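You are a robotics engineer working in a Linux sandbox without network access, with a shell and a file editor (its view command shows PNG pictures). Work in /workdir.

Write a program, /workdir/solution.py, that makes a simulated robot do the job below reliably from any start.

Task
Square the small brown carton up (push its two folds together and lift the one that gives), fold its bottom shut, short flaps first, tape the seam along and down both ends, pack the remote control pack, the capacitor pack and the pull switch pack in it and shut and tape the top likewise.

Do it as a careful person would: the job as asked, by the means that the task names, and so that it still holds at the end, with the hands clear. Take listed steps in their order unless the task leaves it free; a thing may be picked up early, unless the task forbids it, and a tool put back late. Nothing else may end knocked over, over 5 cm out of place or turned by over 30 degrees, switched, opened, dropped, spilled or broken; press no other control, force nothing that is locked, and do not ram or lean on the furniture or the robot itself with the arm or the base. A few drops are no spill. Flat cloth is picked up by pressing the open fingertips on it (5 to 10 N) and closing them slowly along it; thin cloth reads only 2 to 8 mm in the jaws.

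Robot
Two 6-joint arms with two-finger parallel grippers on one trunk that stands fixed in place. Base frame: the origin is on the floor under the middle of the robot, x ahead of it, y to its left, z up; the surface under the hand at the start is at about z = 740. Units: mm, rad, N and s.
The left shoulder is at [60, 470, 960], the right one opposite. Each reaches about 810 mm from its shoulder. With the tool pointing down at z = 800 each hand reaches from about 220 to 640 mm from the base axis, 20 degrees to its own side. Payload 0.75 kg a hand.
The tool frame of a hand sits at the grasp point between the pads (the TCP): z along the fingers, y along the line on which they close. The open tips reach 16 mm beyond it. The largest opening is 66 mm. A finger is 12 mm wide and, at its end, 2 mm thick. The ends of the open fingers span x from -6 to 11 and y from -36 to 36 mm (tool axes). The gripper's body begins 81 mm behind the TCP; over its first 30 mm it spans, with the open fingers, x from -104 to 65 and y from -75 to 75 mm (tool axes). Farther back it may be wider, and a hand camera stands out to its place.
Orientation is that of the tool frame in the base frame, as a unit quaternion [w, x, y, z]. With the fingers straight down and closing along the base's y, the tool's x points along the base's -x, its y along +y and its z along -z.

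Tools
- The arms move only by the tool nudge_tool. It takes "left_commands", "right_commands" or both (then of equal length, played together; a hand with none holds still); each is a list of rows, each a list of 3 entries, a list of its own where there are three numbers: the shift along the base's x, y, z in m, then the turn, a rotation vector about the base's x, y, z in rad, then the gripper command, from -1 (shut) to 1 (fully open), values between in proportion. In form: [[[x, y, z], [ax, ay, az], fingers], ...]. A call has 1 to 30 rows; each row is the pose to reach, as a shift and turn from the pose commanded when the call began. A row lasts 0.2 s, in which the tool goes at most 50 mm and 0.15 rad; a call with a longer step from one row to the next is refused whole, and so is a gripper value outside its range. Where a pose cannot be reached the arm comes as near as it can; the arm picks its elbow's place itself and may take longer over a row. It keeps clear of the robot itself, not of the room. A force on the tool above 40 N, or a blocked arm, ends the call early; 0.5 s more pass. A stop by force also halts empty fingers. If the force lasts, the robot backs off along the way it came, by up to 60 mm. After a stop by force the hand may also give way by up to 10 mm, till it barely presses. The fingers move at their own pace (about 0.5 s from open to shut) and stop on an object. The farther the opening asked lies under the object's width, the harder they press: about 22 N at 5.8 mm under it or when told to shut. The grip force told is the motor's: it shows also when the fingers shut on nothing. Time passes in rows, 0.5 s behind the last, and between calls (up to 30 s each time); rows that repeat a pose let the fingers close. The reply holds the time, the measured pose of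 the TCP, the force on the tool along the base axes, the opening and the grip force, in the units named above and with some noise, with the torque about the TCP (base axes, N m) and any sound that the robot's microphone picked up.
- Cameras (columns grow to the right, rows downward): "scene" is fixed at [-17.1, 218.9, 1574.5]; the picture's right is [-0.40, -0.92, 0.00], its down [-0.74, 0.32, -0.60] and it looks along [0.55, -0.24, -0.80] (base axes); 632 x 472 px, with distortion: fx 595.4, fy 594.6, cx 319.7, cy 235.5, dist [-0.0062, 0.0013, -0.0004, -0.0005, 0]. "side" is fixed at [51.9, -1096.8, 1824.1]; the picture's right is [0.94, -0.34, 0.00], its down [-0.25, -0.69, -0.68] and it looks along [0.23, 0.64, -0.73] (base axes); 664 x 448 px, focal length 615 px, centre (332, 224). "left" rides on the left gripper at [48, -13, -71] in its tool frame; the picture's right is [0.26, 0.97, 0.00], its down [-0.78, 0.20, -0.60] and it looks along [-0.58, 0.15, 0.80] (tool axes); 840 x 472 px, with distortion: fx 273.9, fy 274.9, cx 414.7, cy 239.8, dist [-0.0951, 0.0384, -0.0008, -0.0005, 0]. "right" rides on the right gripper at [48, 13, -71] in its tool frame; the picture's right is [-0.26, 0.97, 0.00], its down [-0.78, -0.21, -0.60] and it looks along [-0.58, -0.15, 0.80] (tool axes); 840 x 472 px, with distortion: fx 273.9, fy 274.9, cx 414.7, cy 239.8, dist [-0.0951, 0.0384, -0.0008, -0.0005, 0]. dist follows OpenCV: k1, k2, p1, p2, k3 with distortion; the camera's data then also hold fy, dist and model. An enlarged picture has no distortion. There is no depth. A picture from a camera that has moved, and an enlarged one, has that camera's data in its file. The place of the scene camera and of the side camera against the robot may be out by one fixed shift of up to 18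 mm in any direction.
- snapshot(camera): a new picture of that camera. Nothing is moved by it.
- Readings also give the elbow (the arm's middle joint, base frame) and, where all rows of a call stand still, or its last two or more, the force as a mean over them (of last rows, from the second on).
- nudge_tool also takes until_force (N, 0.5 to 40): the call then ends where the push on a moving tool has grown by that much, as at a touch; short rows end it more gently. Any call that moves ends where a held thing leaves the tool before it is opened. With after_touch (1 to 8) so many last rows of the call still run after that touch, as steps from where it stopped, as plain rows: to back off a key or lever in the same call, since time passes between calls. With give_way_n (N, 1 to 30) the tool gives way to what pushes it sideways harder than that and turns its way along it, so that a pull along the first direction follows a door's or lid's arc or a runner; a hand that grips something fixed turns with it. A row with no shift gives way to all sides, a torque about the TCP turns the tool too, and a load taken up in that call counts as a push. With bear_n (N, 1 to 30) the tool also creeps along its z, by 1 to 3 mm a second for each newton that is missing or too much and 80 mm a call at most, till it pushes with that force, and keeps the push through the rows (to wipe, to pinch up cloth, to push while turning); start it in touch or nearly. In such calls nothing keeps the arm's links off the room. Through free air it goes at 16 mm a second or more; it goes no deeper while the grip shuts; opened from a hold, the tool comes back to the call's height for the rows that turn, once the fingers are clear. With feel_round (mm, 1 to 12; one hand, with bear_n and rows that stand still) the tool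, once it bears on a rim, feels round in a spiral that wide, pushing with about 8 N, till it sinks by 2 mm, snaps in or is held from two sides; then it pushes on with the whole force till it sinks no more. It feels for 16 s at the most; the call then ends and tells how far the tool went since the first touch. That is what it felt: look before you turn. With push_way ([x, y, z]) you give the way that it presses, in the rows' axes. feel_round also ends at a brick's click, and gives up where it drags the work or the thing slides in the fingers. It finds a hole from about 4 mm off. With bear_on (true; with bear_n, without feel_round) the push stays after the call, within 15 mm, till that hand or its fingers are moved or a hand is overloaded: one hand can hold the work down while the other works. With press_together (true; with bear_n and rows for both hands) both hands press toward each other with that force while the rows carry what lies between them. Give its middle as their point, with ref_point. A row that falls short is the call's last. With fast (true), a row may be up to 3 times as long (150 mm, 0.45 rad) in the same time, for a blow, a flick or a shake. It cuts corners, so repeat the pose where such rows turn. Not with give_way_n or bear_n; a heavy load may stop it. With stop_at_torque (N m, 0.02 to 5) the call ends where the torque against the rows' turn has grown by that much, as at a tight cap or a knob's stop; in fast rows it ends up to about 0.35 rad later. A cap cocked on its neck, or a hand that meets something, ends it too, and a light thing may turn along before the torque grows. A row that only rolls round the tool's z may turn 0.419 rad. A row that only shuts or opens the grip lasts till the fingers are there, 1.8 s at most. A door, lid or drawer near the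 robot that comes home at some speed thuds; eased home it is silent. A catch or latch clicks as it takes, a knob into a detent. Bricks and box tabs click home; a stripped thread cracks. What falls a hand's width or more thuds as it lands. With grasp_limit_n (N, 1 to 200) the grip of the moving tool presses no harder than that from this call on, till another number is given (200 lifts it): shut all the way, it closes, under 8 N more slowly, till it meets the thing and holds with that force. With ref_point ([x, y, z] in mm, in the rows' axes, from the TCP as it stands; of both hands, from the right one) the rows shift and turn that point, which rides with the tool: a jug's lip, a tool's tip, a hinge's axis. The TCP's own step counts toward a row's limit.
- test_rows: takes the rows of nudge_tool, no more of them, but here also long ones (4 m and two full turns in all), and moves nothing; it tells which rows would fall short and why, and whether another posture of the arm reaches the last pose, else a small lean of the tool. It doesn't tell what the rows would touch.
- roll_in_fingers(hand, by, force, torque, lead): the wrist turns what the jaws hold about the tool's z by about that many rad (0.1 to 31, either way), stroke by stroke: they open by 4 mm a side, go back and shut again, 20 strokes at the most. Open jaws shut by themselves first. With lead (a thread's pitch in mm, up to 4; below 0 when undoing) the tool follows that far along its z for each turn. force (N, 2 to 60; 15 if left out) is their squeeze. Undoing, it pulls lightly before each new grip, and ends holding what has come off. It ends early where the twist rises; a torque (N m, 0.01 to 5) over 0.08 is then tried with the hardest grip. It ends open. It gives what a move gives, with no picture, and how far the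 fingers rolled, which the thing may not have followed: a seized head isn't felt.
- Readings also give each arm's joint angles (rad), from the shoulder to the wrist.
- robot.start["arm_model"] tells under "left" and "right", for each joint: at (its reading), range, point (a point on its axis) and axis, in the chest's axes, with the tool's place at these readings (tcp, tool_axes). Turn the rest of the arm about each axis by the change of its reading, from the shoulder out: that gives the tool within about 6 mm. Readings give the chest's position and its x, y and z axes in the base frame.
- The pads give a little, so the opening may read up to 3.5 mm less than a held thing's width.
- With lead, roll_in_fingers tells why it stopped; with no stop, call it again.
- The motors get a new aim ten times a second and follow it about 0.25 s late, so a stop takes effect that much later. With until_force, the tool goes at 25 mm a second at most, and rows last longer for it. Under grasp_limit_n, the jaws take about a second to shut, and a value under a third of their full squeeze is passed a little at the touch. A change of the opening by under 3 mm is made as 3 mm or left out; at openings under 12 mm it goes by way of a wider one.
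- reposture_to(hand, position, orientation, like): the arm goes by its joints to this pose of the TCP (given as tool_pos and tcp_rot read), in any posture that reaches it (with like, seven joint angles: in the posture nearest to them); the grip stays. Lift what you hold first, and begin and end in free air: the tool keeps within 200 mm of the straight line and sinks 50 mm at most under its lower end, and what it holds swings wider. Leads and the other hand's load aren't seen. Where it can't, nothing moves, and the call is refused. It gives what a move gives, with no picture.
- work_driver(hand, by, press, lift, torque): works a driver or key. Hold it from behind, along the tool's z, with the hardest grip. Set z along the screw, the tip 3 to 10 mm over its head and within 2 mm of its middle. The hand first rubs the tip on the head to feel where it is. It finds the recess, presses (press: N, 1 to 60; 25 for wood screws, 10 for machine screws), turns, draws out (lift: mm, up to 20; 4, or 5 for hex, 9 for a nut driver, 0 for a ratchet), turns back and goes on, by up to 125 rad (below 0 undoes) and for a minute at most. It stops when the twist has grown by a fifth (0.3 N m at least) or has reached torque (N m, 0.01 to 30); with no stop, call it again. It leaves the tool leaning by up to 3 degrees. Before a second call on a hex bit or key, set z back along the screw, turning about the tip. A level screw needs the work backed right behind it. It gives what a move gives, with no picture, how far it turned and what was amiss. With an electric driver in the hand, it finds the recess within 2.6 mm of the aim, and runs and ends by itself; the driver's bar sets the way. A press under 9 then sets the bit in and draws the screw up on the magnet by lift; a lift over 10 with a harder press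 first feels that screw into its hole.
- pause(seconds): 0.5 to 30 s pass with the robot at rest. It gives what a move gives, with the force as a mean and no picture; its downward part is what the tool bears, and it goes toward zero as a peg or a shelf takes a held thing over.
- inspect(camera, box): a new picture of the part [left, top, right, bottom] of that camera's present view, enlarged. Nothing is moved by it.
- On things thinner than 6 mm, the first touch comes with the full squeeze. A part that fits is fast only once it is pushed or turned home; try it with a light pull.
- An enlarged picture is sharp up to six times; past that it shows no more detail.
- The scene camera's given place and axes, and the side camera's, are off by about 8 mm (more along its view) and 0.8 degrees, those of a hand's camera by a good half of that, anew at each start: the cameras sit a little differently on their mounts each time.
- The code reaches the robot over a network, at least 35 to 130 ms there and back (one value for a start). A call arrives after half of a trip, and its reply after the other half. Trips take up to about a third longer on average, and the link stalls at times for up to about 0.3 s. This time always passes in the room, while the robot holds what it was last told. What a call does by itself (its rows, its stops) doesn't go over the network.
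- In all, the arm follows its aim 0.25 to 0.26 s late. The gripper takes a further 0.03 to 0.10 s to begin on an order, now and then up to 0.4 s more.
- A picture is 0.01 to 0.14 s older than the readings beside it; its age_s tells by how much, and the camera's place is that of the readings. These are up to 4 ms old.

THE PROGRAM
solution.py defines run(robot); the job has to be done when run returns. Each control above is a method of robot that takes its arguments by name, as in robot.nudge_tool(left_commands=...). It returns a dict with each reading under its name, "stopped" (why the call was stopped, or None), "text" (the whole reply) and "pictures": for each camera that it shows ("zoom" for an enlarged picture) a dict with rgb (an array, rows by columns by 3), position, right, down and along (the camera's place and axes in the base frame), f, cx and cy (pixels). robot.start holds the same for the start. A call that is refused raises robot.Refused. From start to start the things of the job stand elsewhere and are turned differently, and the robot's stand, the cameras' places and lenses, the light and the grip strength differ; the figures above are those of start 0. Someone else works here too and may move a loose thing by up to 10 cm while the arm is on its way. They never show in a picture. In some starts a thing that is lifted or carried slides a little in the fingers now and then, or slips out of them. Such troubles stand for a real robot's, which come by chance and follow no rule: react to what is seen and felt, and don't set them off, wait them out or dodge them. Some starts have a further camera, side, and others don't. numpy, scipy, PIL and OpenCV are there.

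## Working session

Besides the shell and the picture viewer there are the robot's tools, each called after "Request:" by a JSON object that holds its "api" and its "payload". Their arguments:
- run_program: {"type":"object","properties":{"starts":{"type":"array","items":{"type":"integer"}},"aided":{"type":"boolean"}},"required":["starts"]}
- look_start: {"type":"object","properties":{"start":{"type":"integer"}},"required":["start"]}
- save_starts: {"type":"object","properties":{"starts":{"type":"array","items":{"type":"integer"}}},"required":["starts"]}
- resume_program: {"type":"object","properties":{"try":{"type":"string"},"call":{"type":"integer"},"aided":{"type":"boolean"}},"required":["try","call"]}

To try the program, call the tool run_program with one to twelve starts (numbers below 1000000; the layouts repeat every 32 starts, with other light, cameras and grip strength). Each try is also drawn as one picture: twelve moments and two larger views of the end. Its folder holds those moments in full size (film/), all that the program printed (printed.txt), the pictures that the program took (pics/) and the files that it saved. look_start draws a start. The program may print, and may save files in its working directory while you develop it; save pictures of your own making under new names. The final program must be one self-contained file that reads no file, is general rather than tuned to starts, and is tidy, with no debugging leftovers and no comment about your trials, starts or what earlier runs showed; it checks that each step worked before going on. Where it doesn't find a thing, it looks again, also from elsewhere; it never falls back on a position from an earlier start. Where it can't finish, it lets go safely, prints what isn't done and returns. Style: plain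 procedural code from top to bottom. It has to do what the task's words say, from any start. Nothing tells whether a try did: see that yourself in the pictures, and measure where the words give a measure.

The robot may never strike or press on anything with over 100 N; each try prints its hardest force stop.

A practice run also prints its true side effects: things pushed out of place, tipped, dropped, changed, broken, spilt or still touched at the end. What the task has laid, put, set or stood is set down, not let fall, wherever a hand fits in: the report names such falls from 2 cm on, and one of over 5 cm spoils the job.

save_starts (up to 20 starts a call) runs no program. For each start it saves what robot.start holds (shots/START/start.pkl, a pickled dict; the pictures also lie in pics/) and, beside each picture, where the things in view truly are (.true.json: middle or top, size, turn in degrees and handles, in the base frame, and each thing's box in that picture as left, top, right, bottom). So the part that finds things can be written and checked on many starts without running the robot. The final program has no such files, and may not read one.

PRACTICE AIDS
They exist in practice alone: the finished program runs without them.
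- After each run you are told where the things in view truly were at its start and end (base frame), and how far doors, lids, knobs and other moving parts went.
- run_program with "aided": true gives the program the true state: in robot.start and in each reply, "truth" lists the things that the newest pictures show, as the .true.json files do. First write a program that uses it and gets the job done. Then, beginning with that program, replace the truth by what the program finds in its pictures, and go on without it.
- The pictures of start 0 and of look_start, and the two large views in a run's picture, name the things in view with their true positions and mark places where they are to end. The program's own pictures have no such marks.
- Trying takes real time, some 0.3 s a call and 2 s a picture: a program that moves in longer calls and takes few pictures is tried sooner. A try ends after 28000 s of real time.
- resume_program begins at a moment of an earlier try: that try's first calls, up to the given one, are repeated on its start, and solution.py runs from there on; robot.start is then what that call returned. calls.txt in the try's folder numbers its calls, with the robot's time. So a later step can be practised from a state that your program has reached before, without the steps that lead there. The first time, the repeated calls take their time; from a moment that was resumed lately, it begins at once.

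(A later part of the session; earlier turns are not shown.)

```bash
cd /workdir; ls; wc -l src/*.py
```

```text
__pycache__
dev
pics
runs
shots
solution.py
src
start0
tools
view
   32 src/dev0.py
  339 src/p1_base.py
  398 src/p2_vision.py
  366 src/p3_steps.py
  209 src/p4_tape.py
  106 src/p5_job.py
   20 src/x1.py
   19 src/x2.py
 1489 total
```

```bash
cd /workdir; cat src/p1_base.py
```

```text
"""Erects a small carton, tapes its bottom, packs three packs in it and tapes its top.

Units are mm, N and degrees (joint angles in rad), in the robot's base frame.
"""
import cv2
import numpy as np
from scipy.optimize import least_squares
from scipy.spatial.transform import Rotation

# ---------------------------------------------------------------- geometry


def V(*a):
    return np.array(a, float)


O, X, Y, Z = V(0, 0, 0), V(1, 0, 0), V(0, 1, 0), V(0, 0, 1)
TABLE = 740.0
norm = np.linalg.norm


def unit(v):
    return np.asarray(v, float) / norm(v)


def sind(d):
    return np.sin(np.radians(d))


def cosd(d):
    return np.cos(np.radians(d))


def wrap(d, period=360):
    return (d + period / 2) % period - period / 2


def rotvec(v):
    return cv2.Rodrigues(np.asarray(v, float))[0]


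def logrot(R):
    return Rotation.from_matrix(R).as_rotvec()


def turn(axis, d):
    return rotvec(unit(axis) * np.radians(d))


def ry(d):
    c, s = cosd(d), sind(d)
    return np.array([[c, 0, s], [0, 1, 0], [-s, 0, c]])


def rz(d):
    c, s = cosd(d), sind(d)
    return np.array([[c, -s, 0], [s, c, 0], [0, 0, 1]])


def heading(d):
    return V(cosd(d), sind(d), 0)


def frame(z, y):
    """Tool axes with the fingers along z, closing as nearly along y as they can."""
    z = unit(z)
    y = unit(y - z * (y @ z))
    return np.column_stack([np.cross(y, z), y, z])


def lean(d, by, roll=0):
    """Tool axes that point down, leaning `by` toward the level direction d, jaws across d."""
    return frame(unit(d) * sind(by) - Z * cosd(by), np.cross(Z, d)) @ rz(roll)


def grid(*axes):
    return np.stack(np.meshgrid(*axes, indexing='ij'), -1).reshape(-1, len(axes)).astype(float)


# ---------------------------------------------------------------- arm model

HANDS = ('left', 'right')
SIDE = {'left': 1, 'right': -1}
SHOULDER = {'left': V(60, 470, 960), 'right': V(60, -470, 960)}
MIRROR = {'left': V(-1, 1, 1, -1, 1, -1), 'right': V(1, 1, 1, 1, 1, 1)}
UPPER_ARM, ELBOW_BEND, FOREARM, HAND = 305.9, 0.196, 300.0, 199.7
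JOINT_MIN = V(-3.054, -1.815, 0.035, -3.054, -1.832, -3.054)
JOINT_MAX = V(3.054, 1.221, 3.106, 3.054, 2.199, 3.054)
STIFFNESS = V(80, 280, 270, 70, 140, 10) * 1000          # N mm / rad
FRICTION = V(.0024, .0117, .0096, .0038, .0043, .0034)   # rad by which a joint trails
REACH = 598                                              # shoulder to wrist
TIP = V(0, 0, 16)


def forward(h, a):
    """TCP, tool axes, Jacobian and the joints' places for six joint angles."""
    a = np.degrees(a)
    R1 = rz(a[0])
    shoulder = SHOULDER[h]
    elbow = shoulder + R1 @ ry(a[1] + np.degrees(ELBOW_BEND))[:, 2] * UPPER_ARM
    R3 = R1 @ ry(a[1] + a[2])
    wrist = elbow + R3[:, 2] * FOREARM
    R4 = R3 @ rz(a[3])
    R = R4 @ ry(a[4]) @ rz(a[5])
    p = wrist + R[:, 2] * HAND
    axes = np.array([Z, R1[:, 1], R1[:, 1], R3[:, 2], R4[:, 1], R[:, 2]])
    joints = np.array([shoulder, shoulder, elbow, wrist, wrist, wrist])
    return p, R, np.vstack([np.cross(axes, p - joints).T, axes.T]), joints


def tool(h, a):
    return forward(h, a)[:2]


def wrist_reach(h, p, R):
    return norm(p - R[:, 2] * HAND - SHOULDER[h])


def inverse(h, p, R, flipped):
    """Joint angles for a pose, with the wrist bent one way or, flipped, the other."""
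    d = p - R[:, 2] * HAND - SHOULDER[h]
    elbow = np.arccos(np.clip((d @ d - UPPER_ARM ** 2 - FOREARM ** 2) / (2 * UPPER_ARM * FOREARM), -1, 1))
    rise = np.arctan2(np.hypot(d[0], d[1]), d[2])
    rise -= np.arctan2(FOREARM * np.sin(elbow), UPPER_ARM + FOREARM * np.cos(elbow))
    a1, a2, a3 = np.arctan2(d[1], d[0]), rise - ELBOW_BEND, elbow + ELBOW_BEND
    M = (rz(np.degrees(a1)) @ ry(np.degrees(a2 + a3))).T @ R
    s = -1 if flipped else 1
    return V(a1, a2, a3, np.arctan2(s * M[1, 2], s * M[0, 2]), s * np.arccos(np.clip(M[2, 2], -1, 1)),
             np.arctan2(s * M[2, 1], -s * M[2, 0]))


def inverse_near(h, p, R, near):
    """The joint angles for a pose that follow on from `near` without a jump."""
    both = [inverse(h, p, R, flipped) for flipped in (False, True)]
    for a in both:
        a[[3, 5]] = near[[3, 5]] + wrap(a[[3, 5]] - near[[3, 5]], 2 * np.pi)
    return min(both, key=lambda a: np.abs(a - near).sum())


def reachable(h, p, R, a):
    return wrist_reach(h, p, R) < REACH and np.all(a > JOINT_MIN) and np.all(a < JOINT_MAX)


def sag(h, a):
    """How far the arm's own weight turns each joint from its command."""
    p, _, J, joints = forward(h, a)

    def moment(d):
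        return np.cross(d, -Z * 1e-6) @ J[3:]
    return (moment(joints[2] - joints[0]) * V(0, 23, 0, 0, 0, 0)
            + moment(joints[3] - joints).diagonal() * V(0, 30.4, 28, 0, 0, 0)
            + moment(p - joints[3]) * V(0, 13.6, 12.5, 38, 18.3, 0))


# ---------------------------------------------------------------- motion
# A waypoint is (TCP, tool axes, grip, push); None, or a short tuple, keeps what there is.
# The push is a force on the world, made by commanding the soft joints that much too far.

STATE = {}
ARM = {h: {} for h in HANDS}


def call(name, **arguments):
    """One robot call; keeps its readings and what was heard."""
    reply = getattr(STATE['robot'], name)(**arguments)
    if 'left_tool_pos' in reply:
        take_readings(reply)
    STATE['heard'] += ' '.join(line for line in reply['text'].split('\n') if line.startswith('heard'))
    return reply


def take_readings(reply):
    for h, arm in ARM.items():
        w, x, y, z = reply[h + '_tcp_rot']
        told = V(*reply[h + '_joint angles'])[[0, 1, 3, 4, 5, 6]] * MIRROR[h]
        finer = inverse_near(h, V(*reply[h + '_tool_pos']), Rotation.from_quat([x, y, z, w]).as_matrix(), told)
        arm['read'] = finer if np.abs(finer - told).max() < .004 else told
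        arm['p'], arm['R'] = tool(h, arm['read'] + arm['offset'])
        arm['opening'], arm['force'] = reply[h + '_opening'], V(*reply[h + '_force'])


def begin(robot):
    STATE.clear()
    STATE.update(robot=robot, heard='')
    for arm in ARM.values():
        arm.clear()
        arm.update(offset=np.zeros(6), holds=[], grip=1.0, push_at=O, load=0.0, load_at=O)
    take_readings(robot.start)
    for h in HANDS:
        hold_still(h)


def set_aim(h, a, **more):
    ARM[h].update(aim=a, **more)
    ARM[h]['aim_p'], ARM[h]['aim_R'] = tool(h, a)


def reposture(h, a, trail):
    arm = ARM[h]
    command = a - arm['offset'] - sag(h, a) + trail + lead(h, a, O)
    p, R = tool(h, command)
    x, y, z, w = Rotation.from_matrix(R).as_quat()
    reply = call('reposture_to', hand=h, position=p.tolist(), orientation=[float(v) for v in (w, x, y, z)],
                 like=np.insert(command * MIRROR[h], 2, 0).tolist())
    set_aim(h, a, command=(p, R), trail=trail, trim=np.zeros(6), push=O)
    return reply


def hold_still(h):
    """Makes the place where the arm is its aim, with no push."""
    reposture(h, ARM[h]['read'] + ARM[h]['offset'], np.zeros(6))


def lead(h, a, push):
    """The joint offsets that give this push and bear the load in the hand."""
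    arm = ARM[h]
    _, R, J, _ = forward(h, a)
    pairs = (push, arm['push_at']), (Z * arm['load'], arm['load_at'])
    return sum(J.T @ np.r_[f, np.cross(R @ r, f)] for f, r in pairs) / STIFFNESS


def command_rows(h, rows):
    """nudge_tool rows for rows of (joint angles, grip, push), and the arm's state behind them."""
    arm = ARM[h]
    p0, R0 = last_p, last_R = arm['command']
    before, trail = arm['aim'] + lead(h, arm['aim'], arm['push']), arm['trail']
    out = []
    for a, grip, push in rows:
        led = a + lead(h, a, push)
        trail, before = np.clip(trail + 4 * (led - before), -FRICTION, FRICTION), led
        p, R = tool(h, led - arm['offset'] - sag(h, a) + trail + arm['trim'])
        step, spin = p - last_p, logrot(R @ last_R.T)
        last_p = last_p + step * min(1, 49.5 / (norm(step) + 1e-9))
        last_R = rotvec(spin * min(1, .148 / (norm(spin) + 1e-9))) @ last_R
        out.append([((last_p - p0) / 1000).tolist(), logrot(last_R @ R0.T).tolist(), float(grip)])
    return out, dict(a=a, command=(last_p, last_R), trail=trail, grip=grip, push=push)


def play(rows, **options):
    for i in range(0, len(next(iter(rows.values()))), 30):
        made = {h: command_rows(h, rows[h][i:i + 30]) for h in rows}
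        reply = call('nudge_tool', **{h + '_commands': made[h][0] for h in rows}, **options)
        for h in rows:
            set_aim(h, **made[h][1])
        if reply['stopped']:
            for h in HANDS:
                hold_still(h)
            raise RuntimeError('an arm was stopped: ' + str(reply['stopped']))


def plan_rows(ways, step, spin, by_joints):
    """Rows of (joint angles, grip, push) that take the hands through their waypoints together."""
    now = {h: (ARM[h]['aim_p'], ARM[h]['aim_R'], ARM[h]['grip'], ARM[h]['push']) for h in ways}
    angles = {h: ARM[h]['aim'] for h in ways}
    rows = {h: [] for h in ways}
    for goals in zip(*ways.values()):
        goal = {h: tuple(old if new is None else new for old, new in zip(now[h], tuple(g) + (None,) * 3))
                for h, g in zip(ways, goals)}
        tracks, count = {}, 1
        for h in ways:
            (p0, R0), (p1, R1) = now[h][:2], goal[h][:2]
            track = [angles[h]]
            end = inverse(h, p1, R1, angles[h][4] < 0)
            for u in np.linspace(0, 1, 13)[1:]:
                if by_joints:
                    a = angles[h] + (end - angles[h]) * u
                    p, R = (p1, R1) if u == 1 else tool(h, a)
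                else:
                    p, R = p0 + (p1 - p0) * u, rotvec(logrot(R1 @ R0.T) * u) @ R0
                    a = inverse_near(h, p, R, track[-1])
                if not reachable(h, p, R, a):
                    raise RuntimeError('the %s arm cannot reach %s' % (h, np.round(p)))
                pa, Ra = tool(h, track[-1])
                need = max(norm(p - pa) / step, norm(logrot(R @ Ra.T)) / spin, np.abs(a - track[-1]).max() / .16)
                count = max(count, int(np.ceil(12 * need - 1e-3)))
                track.append(a)
            tracks[h] = np.array(track)
        for h in ways:
            for u in np.arange(1, count + 1) / count:
                angles[h] = V(*[np.interp(u * 12, range(13), column) for column in tracks[h].T])
                rows[h].append((angles[h], goal[h][2], now[h][3] + (goal[h][3] - now[h][3]) * u))
        now = goal
    return rows


def move(left=None, right=None, step=30, spin=.11, dwell=0, by_joints=False, **options):
    """Takes one hand or both through lists of waypoints, at `step` mm a row at the most."""
    ways = {h: way for h, way in zip(HANDS, (left, right)) if way}
    rows = plan_rows(ways, step, spin, by_joints)
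    play({h: r + r[-1:] * dwell for h, r in rows.items()}, **options)


def go(h, *waypoints, **options):
    move(**{h: list(waypoints)}, **options)


def both(*pairs, **options):
    move([pair[0] for pair in pairs], [pair[1] for pair in pairs], **options)


def shift(h, d, **options):
    go(h, (ARM[h]['aim_p'] + d, None, None, O), **options)


def set_grip(h, grip, dwell=1, **options):
    go(h, (None, None, grip), dwell=dwell, **options)


def swing(h, p, R, grip=None, push=None, flipped=False):
    """Goes to a pose in free air by the joints, whatever posture the arm is in."""
    arm = ARM[h]
    a = inverse(h, p, R, flipped)
    if not reachable(h, p, R, a):
        raise RuntimeError('the %s arm cannot reach %s' % (h, np.round(p)))
    if grip is not None and grip != arm['grip']:
        set_grip(h, grip, 0)
    reply = reposture(h, a, np.clip(4 * (a - arm['aim']), -FRICTION, FRICTION))
    if reply['stopped'] or np.abs(arm['read'] + arm['offset'] - a).max() > .1:
        hold_still(h)
        raise RuntimeError('the %s arm did not get to %s' % (h, np.round(p)))


def settle(*hands):
    """Corrects what the arms, in free air, are short of their aims."""
    hands = [h for h in hands if norm(ARM[h]['p'] - ARM[h]['aim_p']) > 1.5]
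    for h in hands:
        arm = ARM[h]
        error = arm['aim'] - arm['offset'] - arm['read']
        taken_up = np.sign(error) * FRICTION * np.where(error * arm['trail'] > 0, 1, .7)
        arm['trail'] = np.where(np.abs(error) > .002, taken_up, arm['trail'])
        arm['trim'] = arm['trim'] + error * .7
    if hands:
        play({h: [(ARM[h]['aim'], ARM[h]['grip'], ARM[h]['push'])] for h in hands})


def wait(seconds):
    call('pause', seconds=seconds)
```

```bash
cd /workdir; cat src/p2_vision.py
```

```text
# ---------------------------------------------------------------- pictures
# A colour is a weighting of log R, G and B that is greater on a thing than round it.

LIGHT, BROWN = V(1, 1, 1) / 3, V(2, -1, -1)
CORNERS = grid((-1, 1), (-1, 1), (-1, 1))
HAND_PARTS = [(V(-12, 0, -90), V(32, 80, 18)), (V(-8, 0, -150), V(36, 38, 50)), (V(-80, 0, -120), V(40, 26, 32)),
              (V(38, 0, -78), V(24, 24, 14))]


def project(view, points):
    fx, fy, cx, cy, k1, k2, p1, p2 = view['lens']
    x, y, z = np.moveaxis((points - view['position']) @ view['axes'], -1, 0)
    x, y = x / np.maximum(z, 1), y / np.maximum(z, 1)
    r2 = np.minimum(x * x + y * y, 4.5)
    bend = 1 + k1 * r2 + k2 * r2 * r2
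    return np.stack([cx + fx * (x * bend + 2 * p1 * x * y + p2 * (r2 + 2 * x * x)),
                     cy + fy * (y * bend + p1 * (r2 + 2 * y * y) + 2 * p2 * x * y)], -1)


def sample(image, pixels):
    """The image's values at these pixels; nan outside it."""
    flat = pixels.reshape(-1, 2).astype(np.float32)
    rows = np.vstack([flat, np.zeros((512 - len(flat) % 512, 2), np.float32)]).reshape(-1, 512, 2)
    values = cv2.remap(image, rows, None, cv2.INTER_LINEAR, borderValue=np.nan)
    return values.ravel()[:len(flat)].reshape(pixels.shape[:-1])


def camera_pose(h, read, offset, mount):
    p, R = tool(h, read + offset)
    return p + R @ mount[0], R @ mount[1]


def finger_points(sign, opening):
    """Points, in tool axes, that span the blade and the root of a finger."""
    blade = [(x, sign * (opening / 2 + y), 17 - d) for d in np.linspace(0, 70, 8)
             for x in (-2 - .36 * d, 8.5 + .2 * d) for y in (.1 * d - 1, 3.5 + .42 * d)]
    root = grid(np.linspace(-30, 22, 5), sign * (opening / 2 + np.linspace(7, 36, 4)), np.linspace(-75, -36, 5))
    return [np.array(blade), root]


def robot_mask(view):
    """Where the arms, and what they hold, hide the room in a picture."""
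    mask = np.zeros(view['rgb'].shape[:2], np.uint8)
    for h, arm in ARM.items():
        parts = finger_points(1, arm['opening']) + finger_points(-1, arm['opening']) + arm['holds']
        links = []
        if h != view['name']:
            parts = parts + [middle + CORNERS * half for middle, half in HAND_PARTS]
            shoulder, _, elbow, wrist = forward(h, arm['read'] + arm['offset'])[3][:4]
            links = [np.vstack([a + (b - a) * u + CORNERS * 42 for u in np.linspace(0, 1, 6)])
                     for a, b in ((shoulder, elbow), (elbow, wrist))]
        for points in [arm['p'] + part @ arm['R'].T for part in parts] + links:
            points = points[(points - view['position']) @ view['axes'][:, 2] > 8]
            if len(points) > 2:
                cv2.fillConvexPoly(mask, cv2.convexHull(project(view, points).clip(-4000, 4000).astype(np.int32)), 1)
    return cv2.dilate(mask, np.ones((7, 7), np.uint8)) > 0


def view_of(name, picture):
    """A picture with its camera where, as far as is known, it truly is."""
    axes = np.column_stack([picture[k] for k in ('right', 'down', 'along')])
    view = dict(name=name, rgb=picture['rgb'], position=V(*picture['position']), axes=axes, features={},
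                lens=(picture['f'], picture.get('fy', picture['f']), picture['cx'], picture['cy'],
                      *picture.get('dist', (0, 0, 0, 0))[:4]))
    if name in HANDS:
        arm = ARM[name]
        if 'told_mount' not in arm:
            arm['mount'] = arm['told_mount'] = (view['position'] - arm['p']) @ arm['R'], arm['R'].T @ axes
        R = axes @ arm['told_mount'][1].T
        view['read'] = inverse_near(name, view['position'] - R @ arm['told_mount'][0], R, arm['read'])
        view['position'], view['axes'] = camera_pose(name, view['read'], arm['offset'], arm['mount'])
    view['hidden'] = robot_mask(view)
    return view


def snapshot(name):
    return view_of(name, call('snapshot', camera=name)['pictures'][name])


def feature(view, colour, blur=1.0):
    """How much of a colour each pixel has; nan where the robot hides it."""
    key = (*colour, blur)
    if key not in view['features']:
        image = np.log(view['rgb'] + np.float32(12)) @ np.float32(colour)
        view['features'][key] = np.where(view['hidden'], np.float32('nan'), cv2.GaussianBlur(image, (0, 0), blur))
    return view['features'][key]


# ---------------------------------------------------------------- fitting shapes to edges
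# A shape is a set of blocks: (middles, axes, half sizes). Its outline in a view is a set of short
# pieces: (block, [start, end, a point toward the inside] in its axes, whether the room lies behind).

def moved(shape, R, about, to):
    middles, axes, halves = shape
    return to + (middles - about) @ R.T, R @ axes, halves


def piece_points(shape, pieces):
    block, local = pieces[:2]
    return shape[0][block, None] + local @ shape[1][block].transpose(0, 2, 1)


def outline(view, shape, length=22):
    middles, axes, halves = shape
    eyes = np.einsum('nij,ni->nj', axes, view['position'] - middles)
    block, local = [], []
    for n, (eye, half) in enumerate(zip(eyes, halves)):
        for k in np.flatnonzero(half > 4):
            along = np.eye(3)[k]
            cuts = np.linspace(2 - half[k], half[k] - 2, max(1, round(2 * half[k] / length)) + 1)[:, None] * along
            for corner in CORNERS[CORNERS[:, k] > 0] * (1 - along):
                if np.sum(corner * eye > half) == 1:
                    inward = np.cross(along, eye - corner * half)
                    inward *= -np.sign(inward @ corner) / norm(inward)
                    ends = np.stack([cuts[:-1], cuts[1:], (cuts[:-1] + cuts[1:]) / 2 + inward], 1) + corner * half
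                    block += [n] * len(ends)
                    local.append(ends)
    block, local = np.array(block), np.concatenate(local)
    start, end, inside = piece_points(shape, (block, local)).transpose(1, 0, 2)
    rays = start + end - inside - view['position']
    distance = norm(rays, axis=1)
    steps = np.einsum('nij,mi->mnj', axes, rays / distance[:, None]) + 1e-9
    t0, t1 = (-halves - eyes) / steps, (halves - eyes) / steps
    enter, leave = np.minimum(t0, t1).max(2), np.maximum(t0, t1).min(2)
    behind = np.where((enter < leave) & (leave > 0), enter, np.inf).min(1) - distance
    seen = behind > 4.5
    return block[seen], local[seen], np.isinf(behind[seen])


def piece_pixels(view, shape, pieces):
    """Both ends of each piece in the picture, and its normal toward the inside."""
    start, end, inside = project(view, piece_points(shape, pieces)).transpose(1, 0, 2)
    normal = (end - start)[:, ::-1] * (1, -1)
    normal *= np.sign(np.sum(normal * (inside - (start + end) / 2), 1))[:, None]
    return start, end, normal / (norm(normal, axis=1)[:, None] + 1e-9)


def edge_profiles(view, shape, pieces, colour, reach):
    """How strong a step of the right kind lies at each half pixel across each piece."""
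    start, end, normal = piece_pixels(view, shape, pieces)
    across = np.arange(-reach - 1.5, reach + 1.6, .5)
    along = start[:, None] + (end - start)[:, None] * np.linspace(0, 1, 8)[:, None]
    pixels = along[:, None] + (across[:, None] * normal[:, None])[:, :, None]
    tone, light = (sample(feature(view, c), pixels).mean(2) for c in (colour, LIGHT))
    tone, light = tone[:, 6:] - tone[:, :-6], light[:, 6:] - light[:, :-6]
    strength = np.where(pieces[2][:, None], tone, np.maximum(light, -.6 * light))
    strength[norm(end - start, axis=1) < 4] = np.nan
    return across[3:-3], strength, (start + end) / 2, normal


def find_edges(view, shape, pieces, colour, reach):
    """The picture's edges within `reach` pixels of the pieces, and how many pieces were in sight."""
    across, strength, middle, normal = edge_profiles(view, shape, pieces, colour, reach + 1)
    in_sight = np.isfinite(strength[:, len(across) // 2])
    before, here, after = strength[:, :-2], strength[:, 1:-1], strength[:, 2:]
    peaks = np.where((here >= before) & (here > after) & (here > .08), here, 0)
    rank = np.tanh(peaks / .3) * np.exp(-.5 * (across[1:-1] / reach) ** 2)
    found = np.flatnonzero(in_sight & (rank.max(1) > 0))
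    at = found, rank[found].argmax(1)
    offset = across[1:-1][at[1]] + .25 * (after[at] - before[at]) / (2 * here[at] - before[at] - after[at])
    return dict(view=view, pieces=tuple(part[found] for part in pieces), normal=normal[found], in_sight=in_sight.sum(),
                pixel=middle[found] + offset[:, None] * normal[found], weight=np.tanh(here[at] / .25))


def misses(edges, shape):
    middles = piece_points(shape, edges['pieces'])[:, :2].mean(1)
    return np.sum((project(edges['view'], middles) - edges['pixel']) * edges['normal'], 1)


def solve(all_edges, model, start, prior, spread, tolerance):
    """The parameters for which model(parameters, view) lies on the edges found; stray ones count little."""
    def residuals(x):
        parts = [(x - prior) / spread]
        for edges in all_edges:
            miss = misses(edges, model(x, edges['view'])) / tolerance
            parts.append(edges['weight'] * miss / (1 + miss * miss) ** .4)
        return np.concatenate(parts)
    return least_squares(residuals, start, x_scale=spread, ftol=1e-3, max_nfev=15).x


def refine(views, model, prior, spread, colour, reaches, pieces=outline):
    """Fits a model to ever nearer edges. Gives its parameters and the share of its outline that is met."""
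    x = prior
    for reach in reaches:
        all_edges = [find_edges(view, model(x, view), pieces(view, model(x, view)), colour, reach) for view in views]
        x = solve(all_edges, model, x, prior, spread, reach / 2.5)
    met = sum(np.sum(np.abs(misses(edges, model(x, edges['view']))) < 2.5) for edges in all_edges)
    return x, met / (sum(edges['in_sight'] for edges in all_edges) + 4), all_edges


def search(views, shape, about, colour, span, swing_by, step=8):
    """The shift (x, y) and turn on the table that lay a shape's outline best on its colour's borders."""
    shifts = grid(*[np.arange(-(span // step), span // step + 1) * step] * 2, [0])
    size = norm((shape[0] - about)[:, :2], axis=1).max() + shape[2].max()
    turns = np.linspace(-swing_by, swing_by, 1 + 2 * int(np.ceil(np.radians(swing_by) * size / step / 1.5)))
    scores = np.zeros((len(turns), len(shifts)))
    for view in views:
        blur = step * view['lens'][0] / norm(about - view['position']) / 2.5
        image = feature(view, colour, round(max(1, blur)))
        for row, by in zip(scores, turns):
            turned = moved(shape, rz(by), about, about)
            pieces = outline(view, turned, 30)
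            start, end, inside = piece_points(turned, pieces)[pieces[2]].transpose(1, 0, 2)
            middle = (start + end) / 2
            inner, outer = (sample(image, project(view, middle + (inside - middle) * d + shifts[:, None]))
                            for d in (.8 * step, -.8 * step))
            row += np.nansum(np.tanh((inner - outer) / .2), 1)
    best = np.unravel_index(scores.argmax(), scores.shape)
    return V(*shifts[best[1]][:2], turns[best[0]])


# ---------------------------------------------------------------- the carton
# Its axes: u along the long walls, v across, w along the tube. `square` is the angle at its folds.
# Flaps go round from a long one, at the +w end first; 0 is in line with the wall, 90 is shut.

LONG, WIDE, BOARD = 220.0, 150.0, 3.5


def carton_blocks(square, flaps):
    u, v = X, heading(square)
    middles, axes, halves = [], [], []
    for i, (along, across) in enumerate(((u, v), (-v, u), (-u, -v), (v, -u))):
        length, apart, hinge, flap = (LONG, WIDE, 50.5, 76.8) if i % 2 == 0 else (WIDE, LONG, 47.5, 75)
        out = V(-along[1], along[0], 0)
        wall = across * apart / 2 + out * BOARD / 2
        middles.append(wall)
        axes.append([along, out, Z])
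        halves.append((length / 2, BOARD / 2, hinge))
        for end, angle in ((1, flaps[i]), (-1, flaps[i + 4])):
            way = Z * end * cosd(angle) - out * sind(angle)
            middles.append(wall + Z * end * hinge + way * flap / 2)
            axes.append([along, Z * end * sind(angle) + out * cosd(angle), way])
            halves.append((length / 2 - 2, BOARD / 2, flap / 2))
    return np.array(middles), np.array(axes).transpose(0, 2, 1), np.array(halves)


def carton_at(x, y, yaw, square=90, flaps=(0, 0, 0, 0), standing=False, other_end=0):
    """A state of the carton. yaw is that of its long walls, counted toward the left.

    It lies on a long wall with `flaps` toward the robot, or stands with them on top.
    """
    height = (52.3 if other_end else 126) if standing else BOARD + WIDE / 2 * sind(square)
    middle, along = V(x, y, TABLE + height), heading(yaw)
    axes = rz(yaw + 180) @ turn(X, 0 if standing else 90)
    return dict(fit=V(x, y, yaw, square, *flaps), kind=(standing, other_end), middle=middle, yaw=yaw, along=along,
                across=np.cross(Z, along), square=square, flaps=V(*flaps),
                shape=moved(carton_blocks(square, [*flaps] + [other_end] * 4), axes, O, middle))


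def carton_like(carton, fit):
    return carton_at(*fit[:4], fit[4:], *carton['kind'])


def fit_carton(views, guess):
    """The state of the carton near a guess at it, and the share of its outline that the views bear out."""
    fit = guess['fit'].copy()
    fit[:3] += search(views, guess['shape'], guess['middle'], BROWN, 120, 24)
    fit, met, _ = refine(views, lambda x, view: carton_like(guess, x)['shape'], fit, V(8, 8, 4, 4, 6, 6, 6, 6), BROWN,
                         (8, 5, 3))
    return carton_like(guess, fit), met


# ---------------------------------------------------------------- the packs, the tape gun and the table
# The gun's axes: along its handle to the nose, to the side that the roll is on, along the roll's axle.

GUN = 'tape gun'
PACKS = {'remote control pack': V(125, 50, 30), 'capacitor pack': V(75, 52, 38), 'pull switch pack': V(85, 46, 34)}
COLOURS = {'remote control pack': V(-.6, .5, .1), 'capacitor pack': V(.1, .4, -.5), 'pull switch pack': V(.4, -.5, .1),
           GUN: V(.6, -.35, -.25)}
GUN_MIDDLE = 29.0    # over the table, when it lies


def blocks(*parts):
    """A shape from (middle, turn about z, half sizes) of each block."""
    middles, turns, halves = zip(*parts)
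    return np.array(middles, float), np.array([rz(by) for by in turns]), np.array(halves, float)


GUN_HANDLE = ((-88, -16.5, 0), 0, (65, 10, 15))
GUN_SHAPE = blocks(GUN_HANDLE, *[((35, 9, 0), by, (53.3, 14.3, 24)) for by in range(0, 180, 30)])
GUN_BULK = blocks(GUN_HANDLE, ((35, 9, 0), 0, (54, 54, 29)), ((112, -34, 0), 0, (42, 29, 29)))


def thing_at(name, place, gun=GUN_SHAPE):
    """The shape of a pack or of the gun that lies on the table at (x, y, yaw)."""
    shape, height = (gun, GUN_MIDDLE) if name == GUN else (blocks((O, 0, PACKS[name] / 2)), PACKS[name][2] / 2)
    return moved(shape, rz(place[2]), O, V(*place[:2], TABLE + height))


def fit_thing(name, views, guess, span, swing_by):
    """Where a thing lies, sought that far round a guess; None if the views do not show it."""
    place = V(*guess)
    for step, span, swing_by in ((10, span, swing_by), (4, 14, 14)):
        place += search(views, thing_at(name, place), V(*place[:2], TABLE), COLOURS[name], span, swing_by, step)
    place, met, all_edges = refine(views, lambda x, view: thing_at(name, x), place, V(5, 5, 5), COLOURS[name], (5, 3))
    STATE['met'] = met
    return place if met > .5 else None


def table_edge(views):
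    """The x at which the table begins, before the robot."""
    xs = np.arange(120, 330, 3)
    points = grid(xs, (-150, 0, 150), [TABLE])
    light = np.array([sample(feature(view, LIGHT), project(view, points)).reshape(len(xs), -1) for view in views])
    return xs[1 + np.nansum(np.tanh(light[:, 2:] - light[:, :-2]), 0).argmax(0)].max()


# ---------------------------------------------------------------- calibration
# The cameras sit loosely and the joints read falsely by some degrees. The open fingers show where a
# hand camera sits; the flat carton, seen from several sides, shows the joints' offsets.

OFFSET_SPREAD = np.radians([.8, .4, .5, 2, 1, 2])


def finger_outline(view, shape):
    """The straight outer, inner and end edges of the open fingers, as pieces in tool axes."""
    outer, inner = np.linspace(3, 35, 6)[:, None], np.linspace(4, 50, 7)[:, None]
    edges = ((V(8, 36.2, 16) + outer * V(.204, .42, -1), -X), (V(-1.6, 33, 16) + inner * V(-.36, .098, -1), Y),
             (np.array([(6.5, 33, 16.2), (0, 33, 16.2)]), Y - Z))
    local = np.array([np.array([a, b, (a + b) / 2 + inward]) * (1, sign, 1)
                      for sign in (-1, 1) for points, inward in edges for a, b in zip(points, points[1:])])
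    return np.zeros(len(local), int), local, np.ones(len(local), bool)


def shaken(shape, x, view):
    """A shape as it shows when the camera is off by a shift x[:3] and a turn x[3:6]."""
    return moved(shape, rotvec(np.radians(x[3:6])), view['position'], view['position'] + x[:3])


def fit_mount(h, views):
    """Finds where a hand's camera sits, from the dark fingers before the brightest of its pictures."""
    position, axes = ARM[h]['told_mount']
    rgb = np.max([view['rgb'] for view in views], 0).clip(70)
    view = dict(views[0], rgb=rgb, position=position, axes=axes, hidden=False, features={})
    hand = O[None], np.eye(3)[None], None
    start, end, inside = finger_outline(view, hand)[1].transpose(1, 0, 2)
    shifts, middle = grid(*[np.arange(-15, 15.1, 1.5)] * 3), (start + end) / 2
    inner, outer = (sample(feature(view, LIGHT, 2), project(view, middle + (inside - middle) * d + shifts[:, None]))
                    for d in (1.5, -1.5))
    prior = np.r_[shifts[np.nansum(np.tanh((outer - inner) / .5), 1).argmax()], O]
    x, met, _ = refine([view], lambda x, view: shaken(hand, x, view), prior, V(5, 5, 5, .2, .2, .2), -LIGHT,
                       (6, 3, 1.5), finger_outline)
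    if met < .6:
        raise RuntimeError('the %s camera does not show its fingers' % h)
    middles, turned, _ = shaken(hand, x, view)
    ARM[h]['mount'] = (position - middles[0]) @ turned[0], turned[0].T @ axes


def flat_carton(x):
    return carton_at(*x[:3], 2)['shape']


def sight_flat_carton(view, guess, rough):
    """The flat carton's edges in a view whose camera may be well off (rough) or a little; None if unclear."""
    if rough:
        guess = guess + search([view], flat_carton(guess), V(*guess[:2], TABLE), BROWN, 64, 12)
    shape = flat_carton(guess)
    spread, reaches = (V(15, 15, 10, 2.5, 2.5, 2.5), (12, 8, 4, 2)) if rough else (V(2, 2, 2, .3, .3, .3), (3, 2))
    _, met, edges = refine([view], lambda x, view: shaken(shape, x, view), np.zeros(6), spread, BROWN, reaches)
    view['features'].clear()
    return edges[0] if met > .5 and len(edges[0]['pixel']) > 18 else None


def fit_offsets(sightings, guess):
    """Sets both arms' joint offsets so that all sightings agree; gives the carton's place."""
    def model(x, view):
        h = view['name']
        position, axes = camera_pose(h, view['read'], x[3:].reshape(2, 6)[HANDS.index(h)], ARM[h]['mount'])
        return moved(flat, view['axes'] @ axes.T @ rz(x[2]), (position - V(*x[:2], 0)) @ rz(x[2]), view['position'])
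    flat = flat_carton(O)
    x = prior = np.r_[guess, np.zeros(12)]
    for tolerance in (30, 3):
        x = solve(sightings, model, x, prior, np.r_[50, 50, 10, OFFSET_SPREAD, OFFSET_SPREAD], tolerance)
    for h, offset in zip(HANDS, x[3:].reshape(2, 6)):
        set_aim(h, ARM[h]['aim'] + offset - ARM[h]['offset'], offset=offset)
        ARM[h]['p'], ARM[h]['R'] = tool(h, ARM[h]['read'] + offset)
    return x[:3]


def place_views(views):
    for view in views:
        h = view['name']
        view['position'], view['axes'] = camera_pose(h, view['read'], ARM[h]['offset'], ARM[h]['mount'])


def calibrate_from(views, guess):
    """Calibrates on these views of the flat carton; gives its place, or None if they do not agree."""
    for h in HANDS:
        fit_mount(h, [view for view in views if view['name'] == h])
    for rough in (True, True, False, False):
        place_views(views)
        sightings = [edges for view in views if (edges := sight_flat_carton(view, guess, rough))]
        if min(sum(edges['view']['name'] == h for edges in sightings) for h in HANDS) < (3 if rough else 5):
            return None
        guess = fit_offsets(sightings, guess)
    place_views(views)
    return guess
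```

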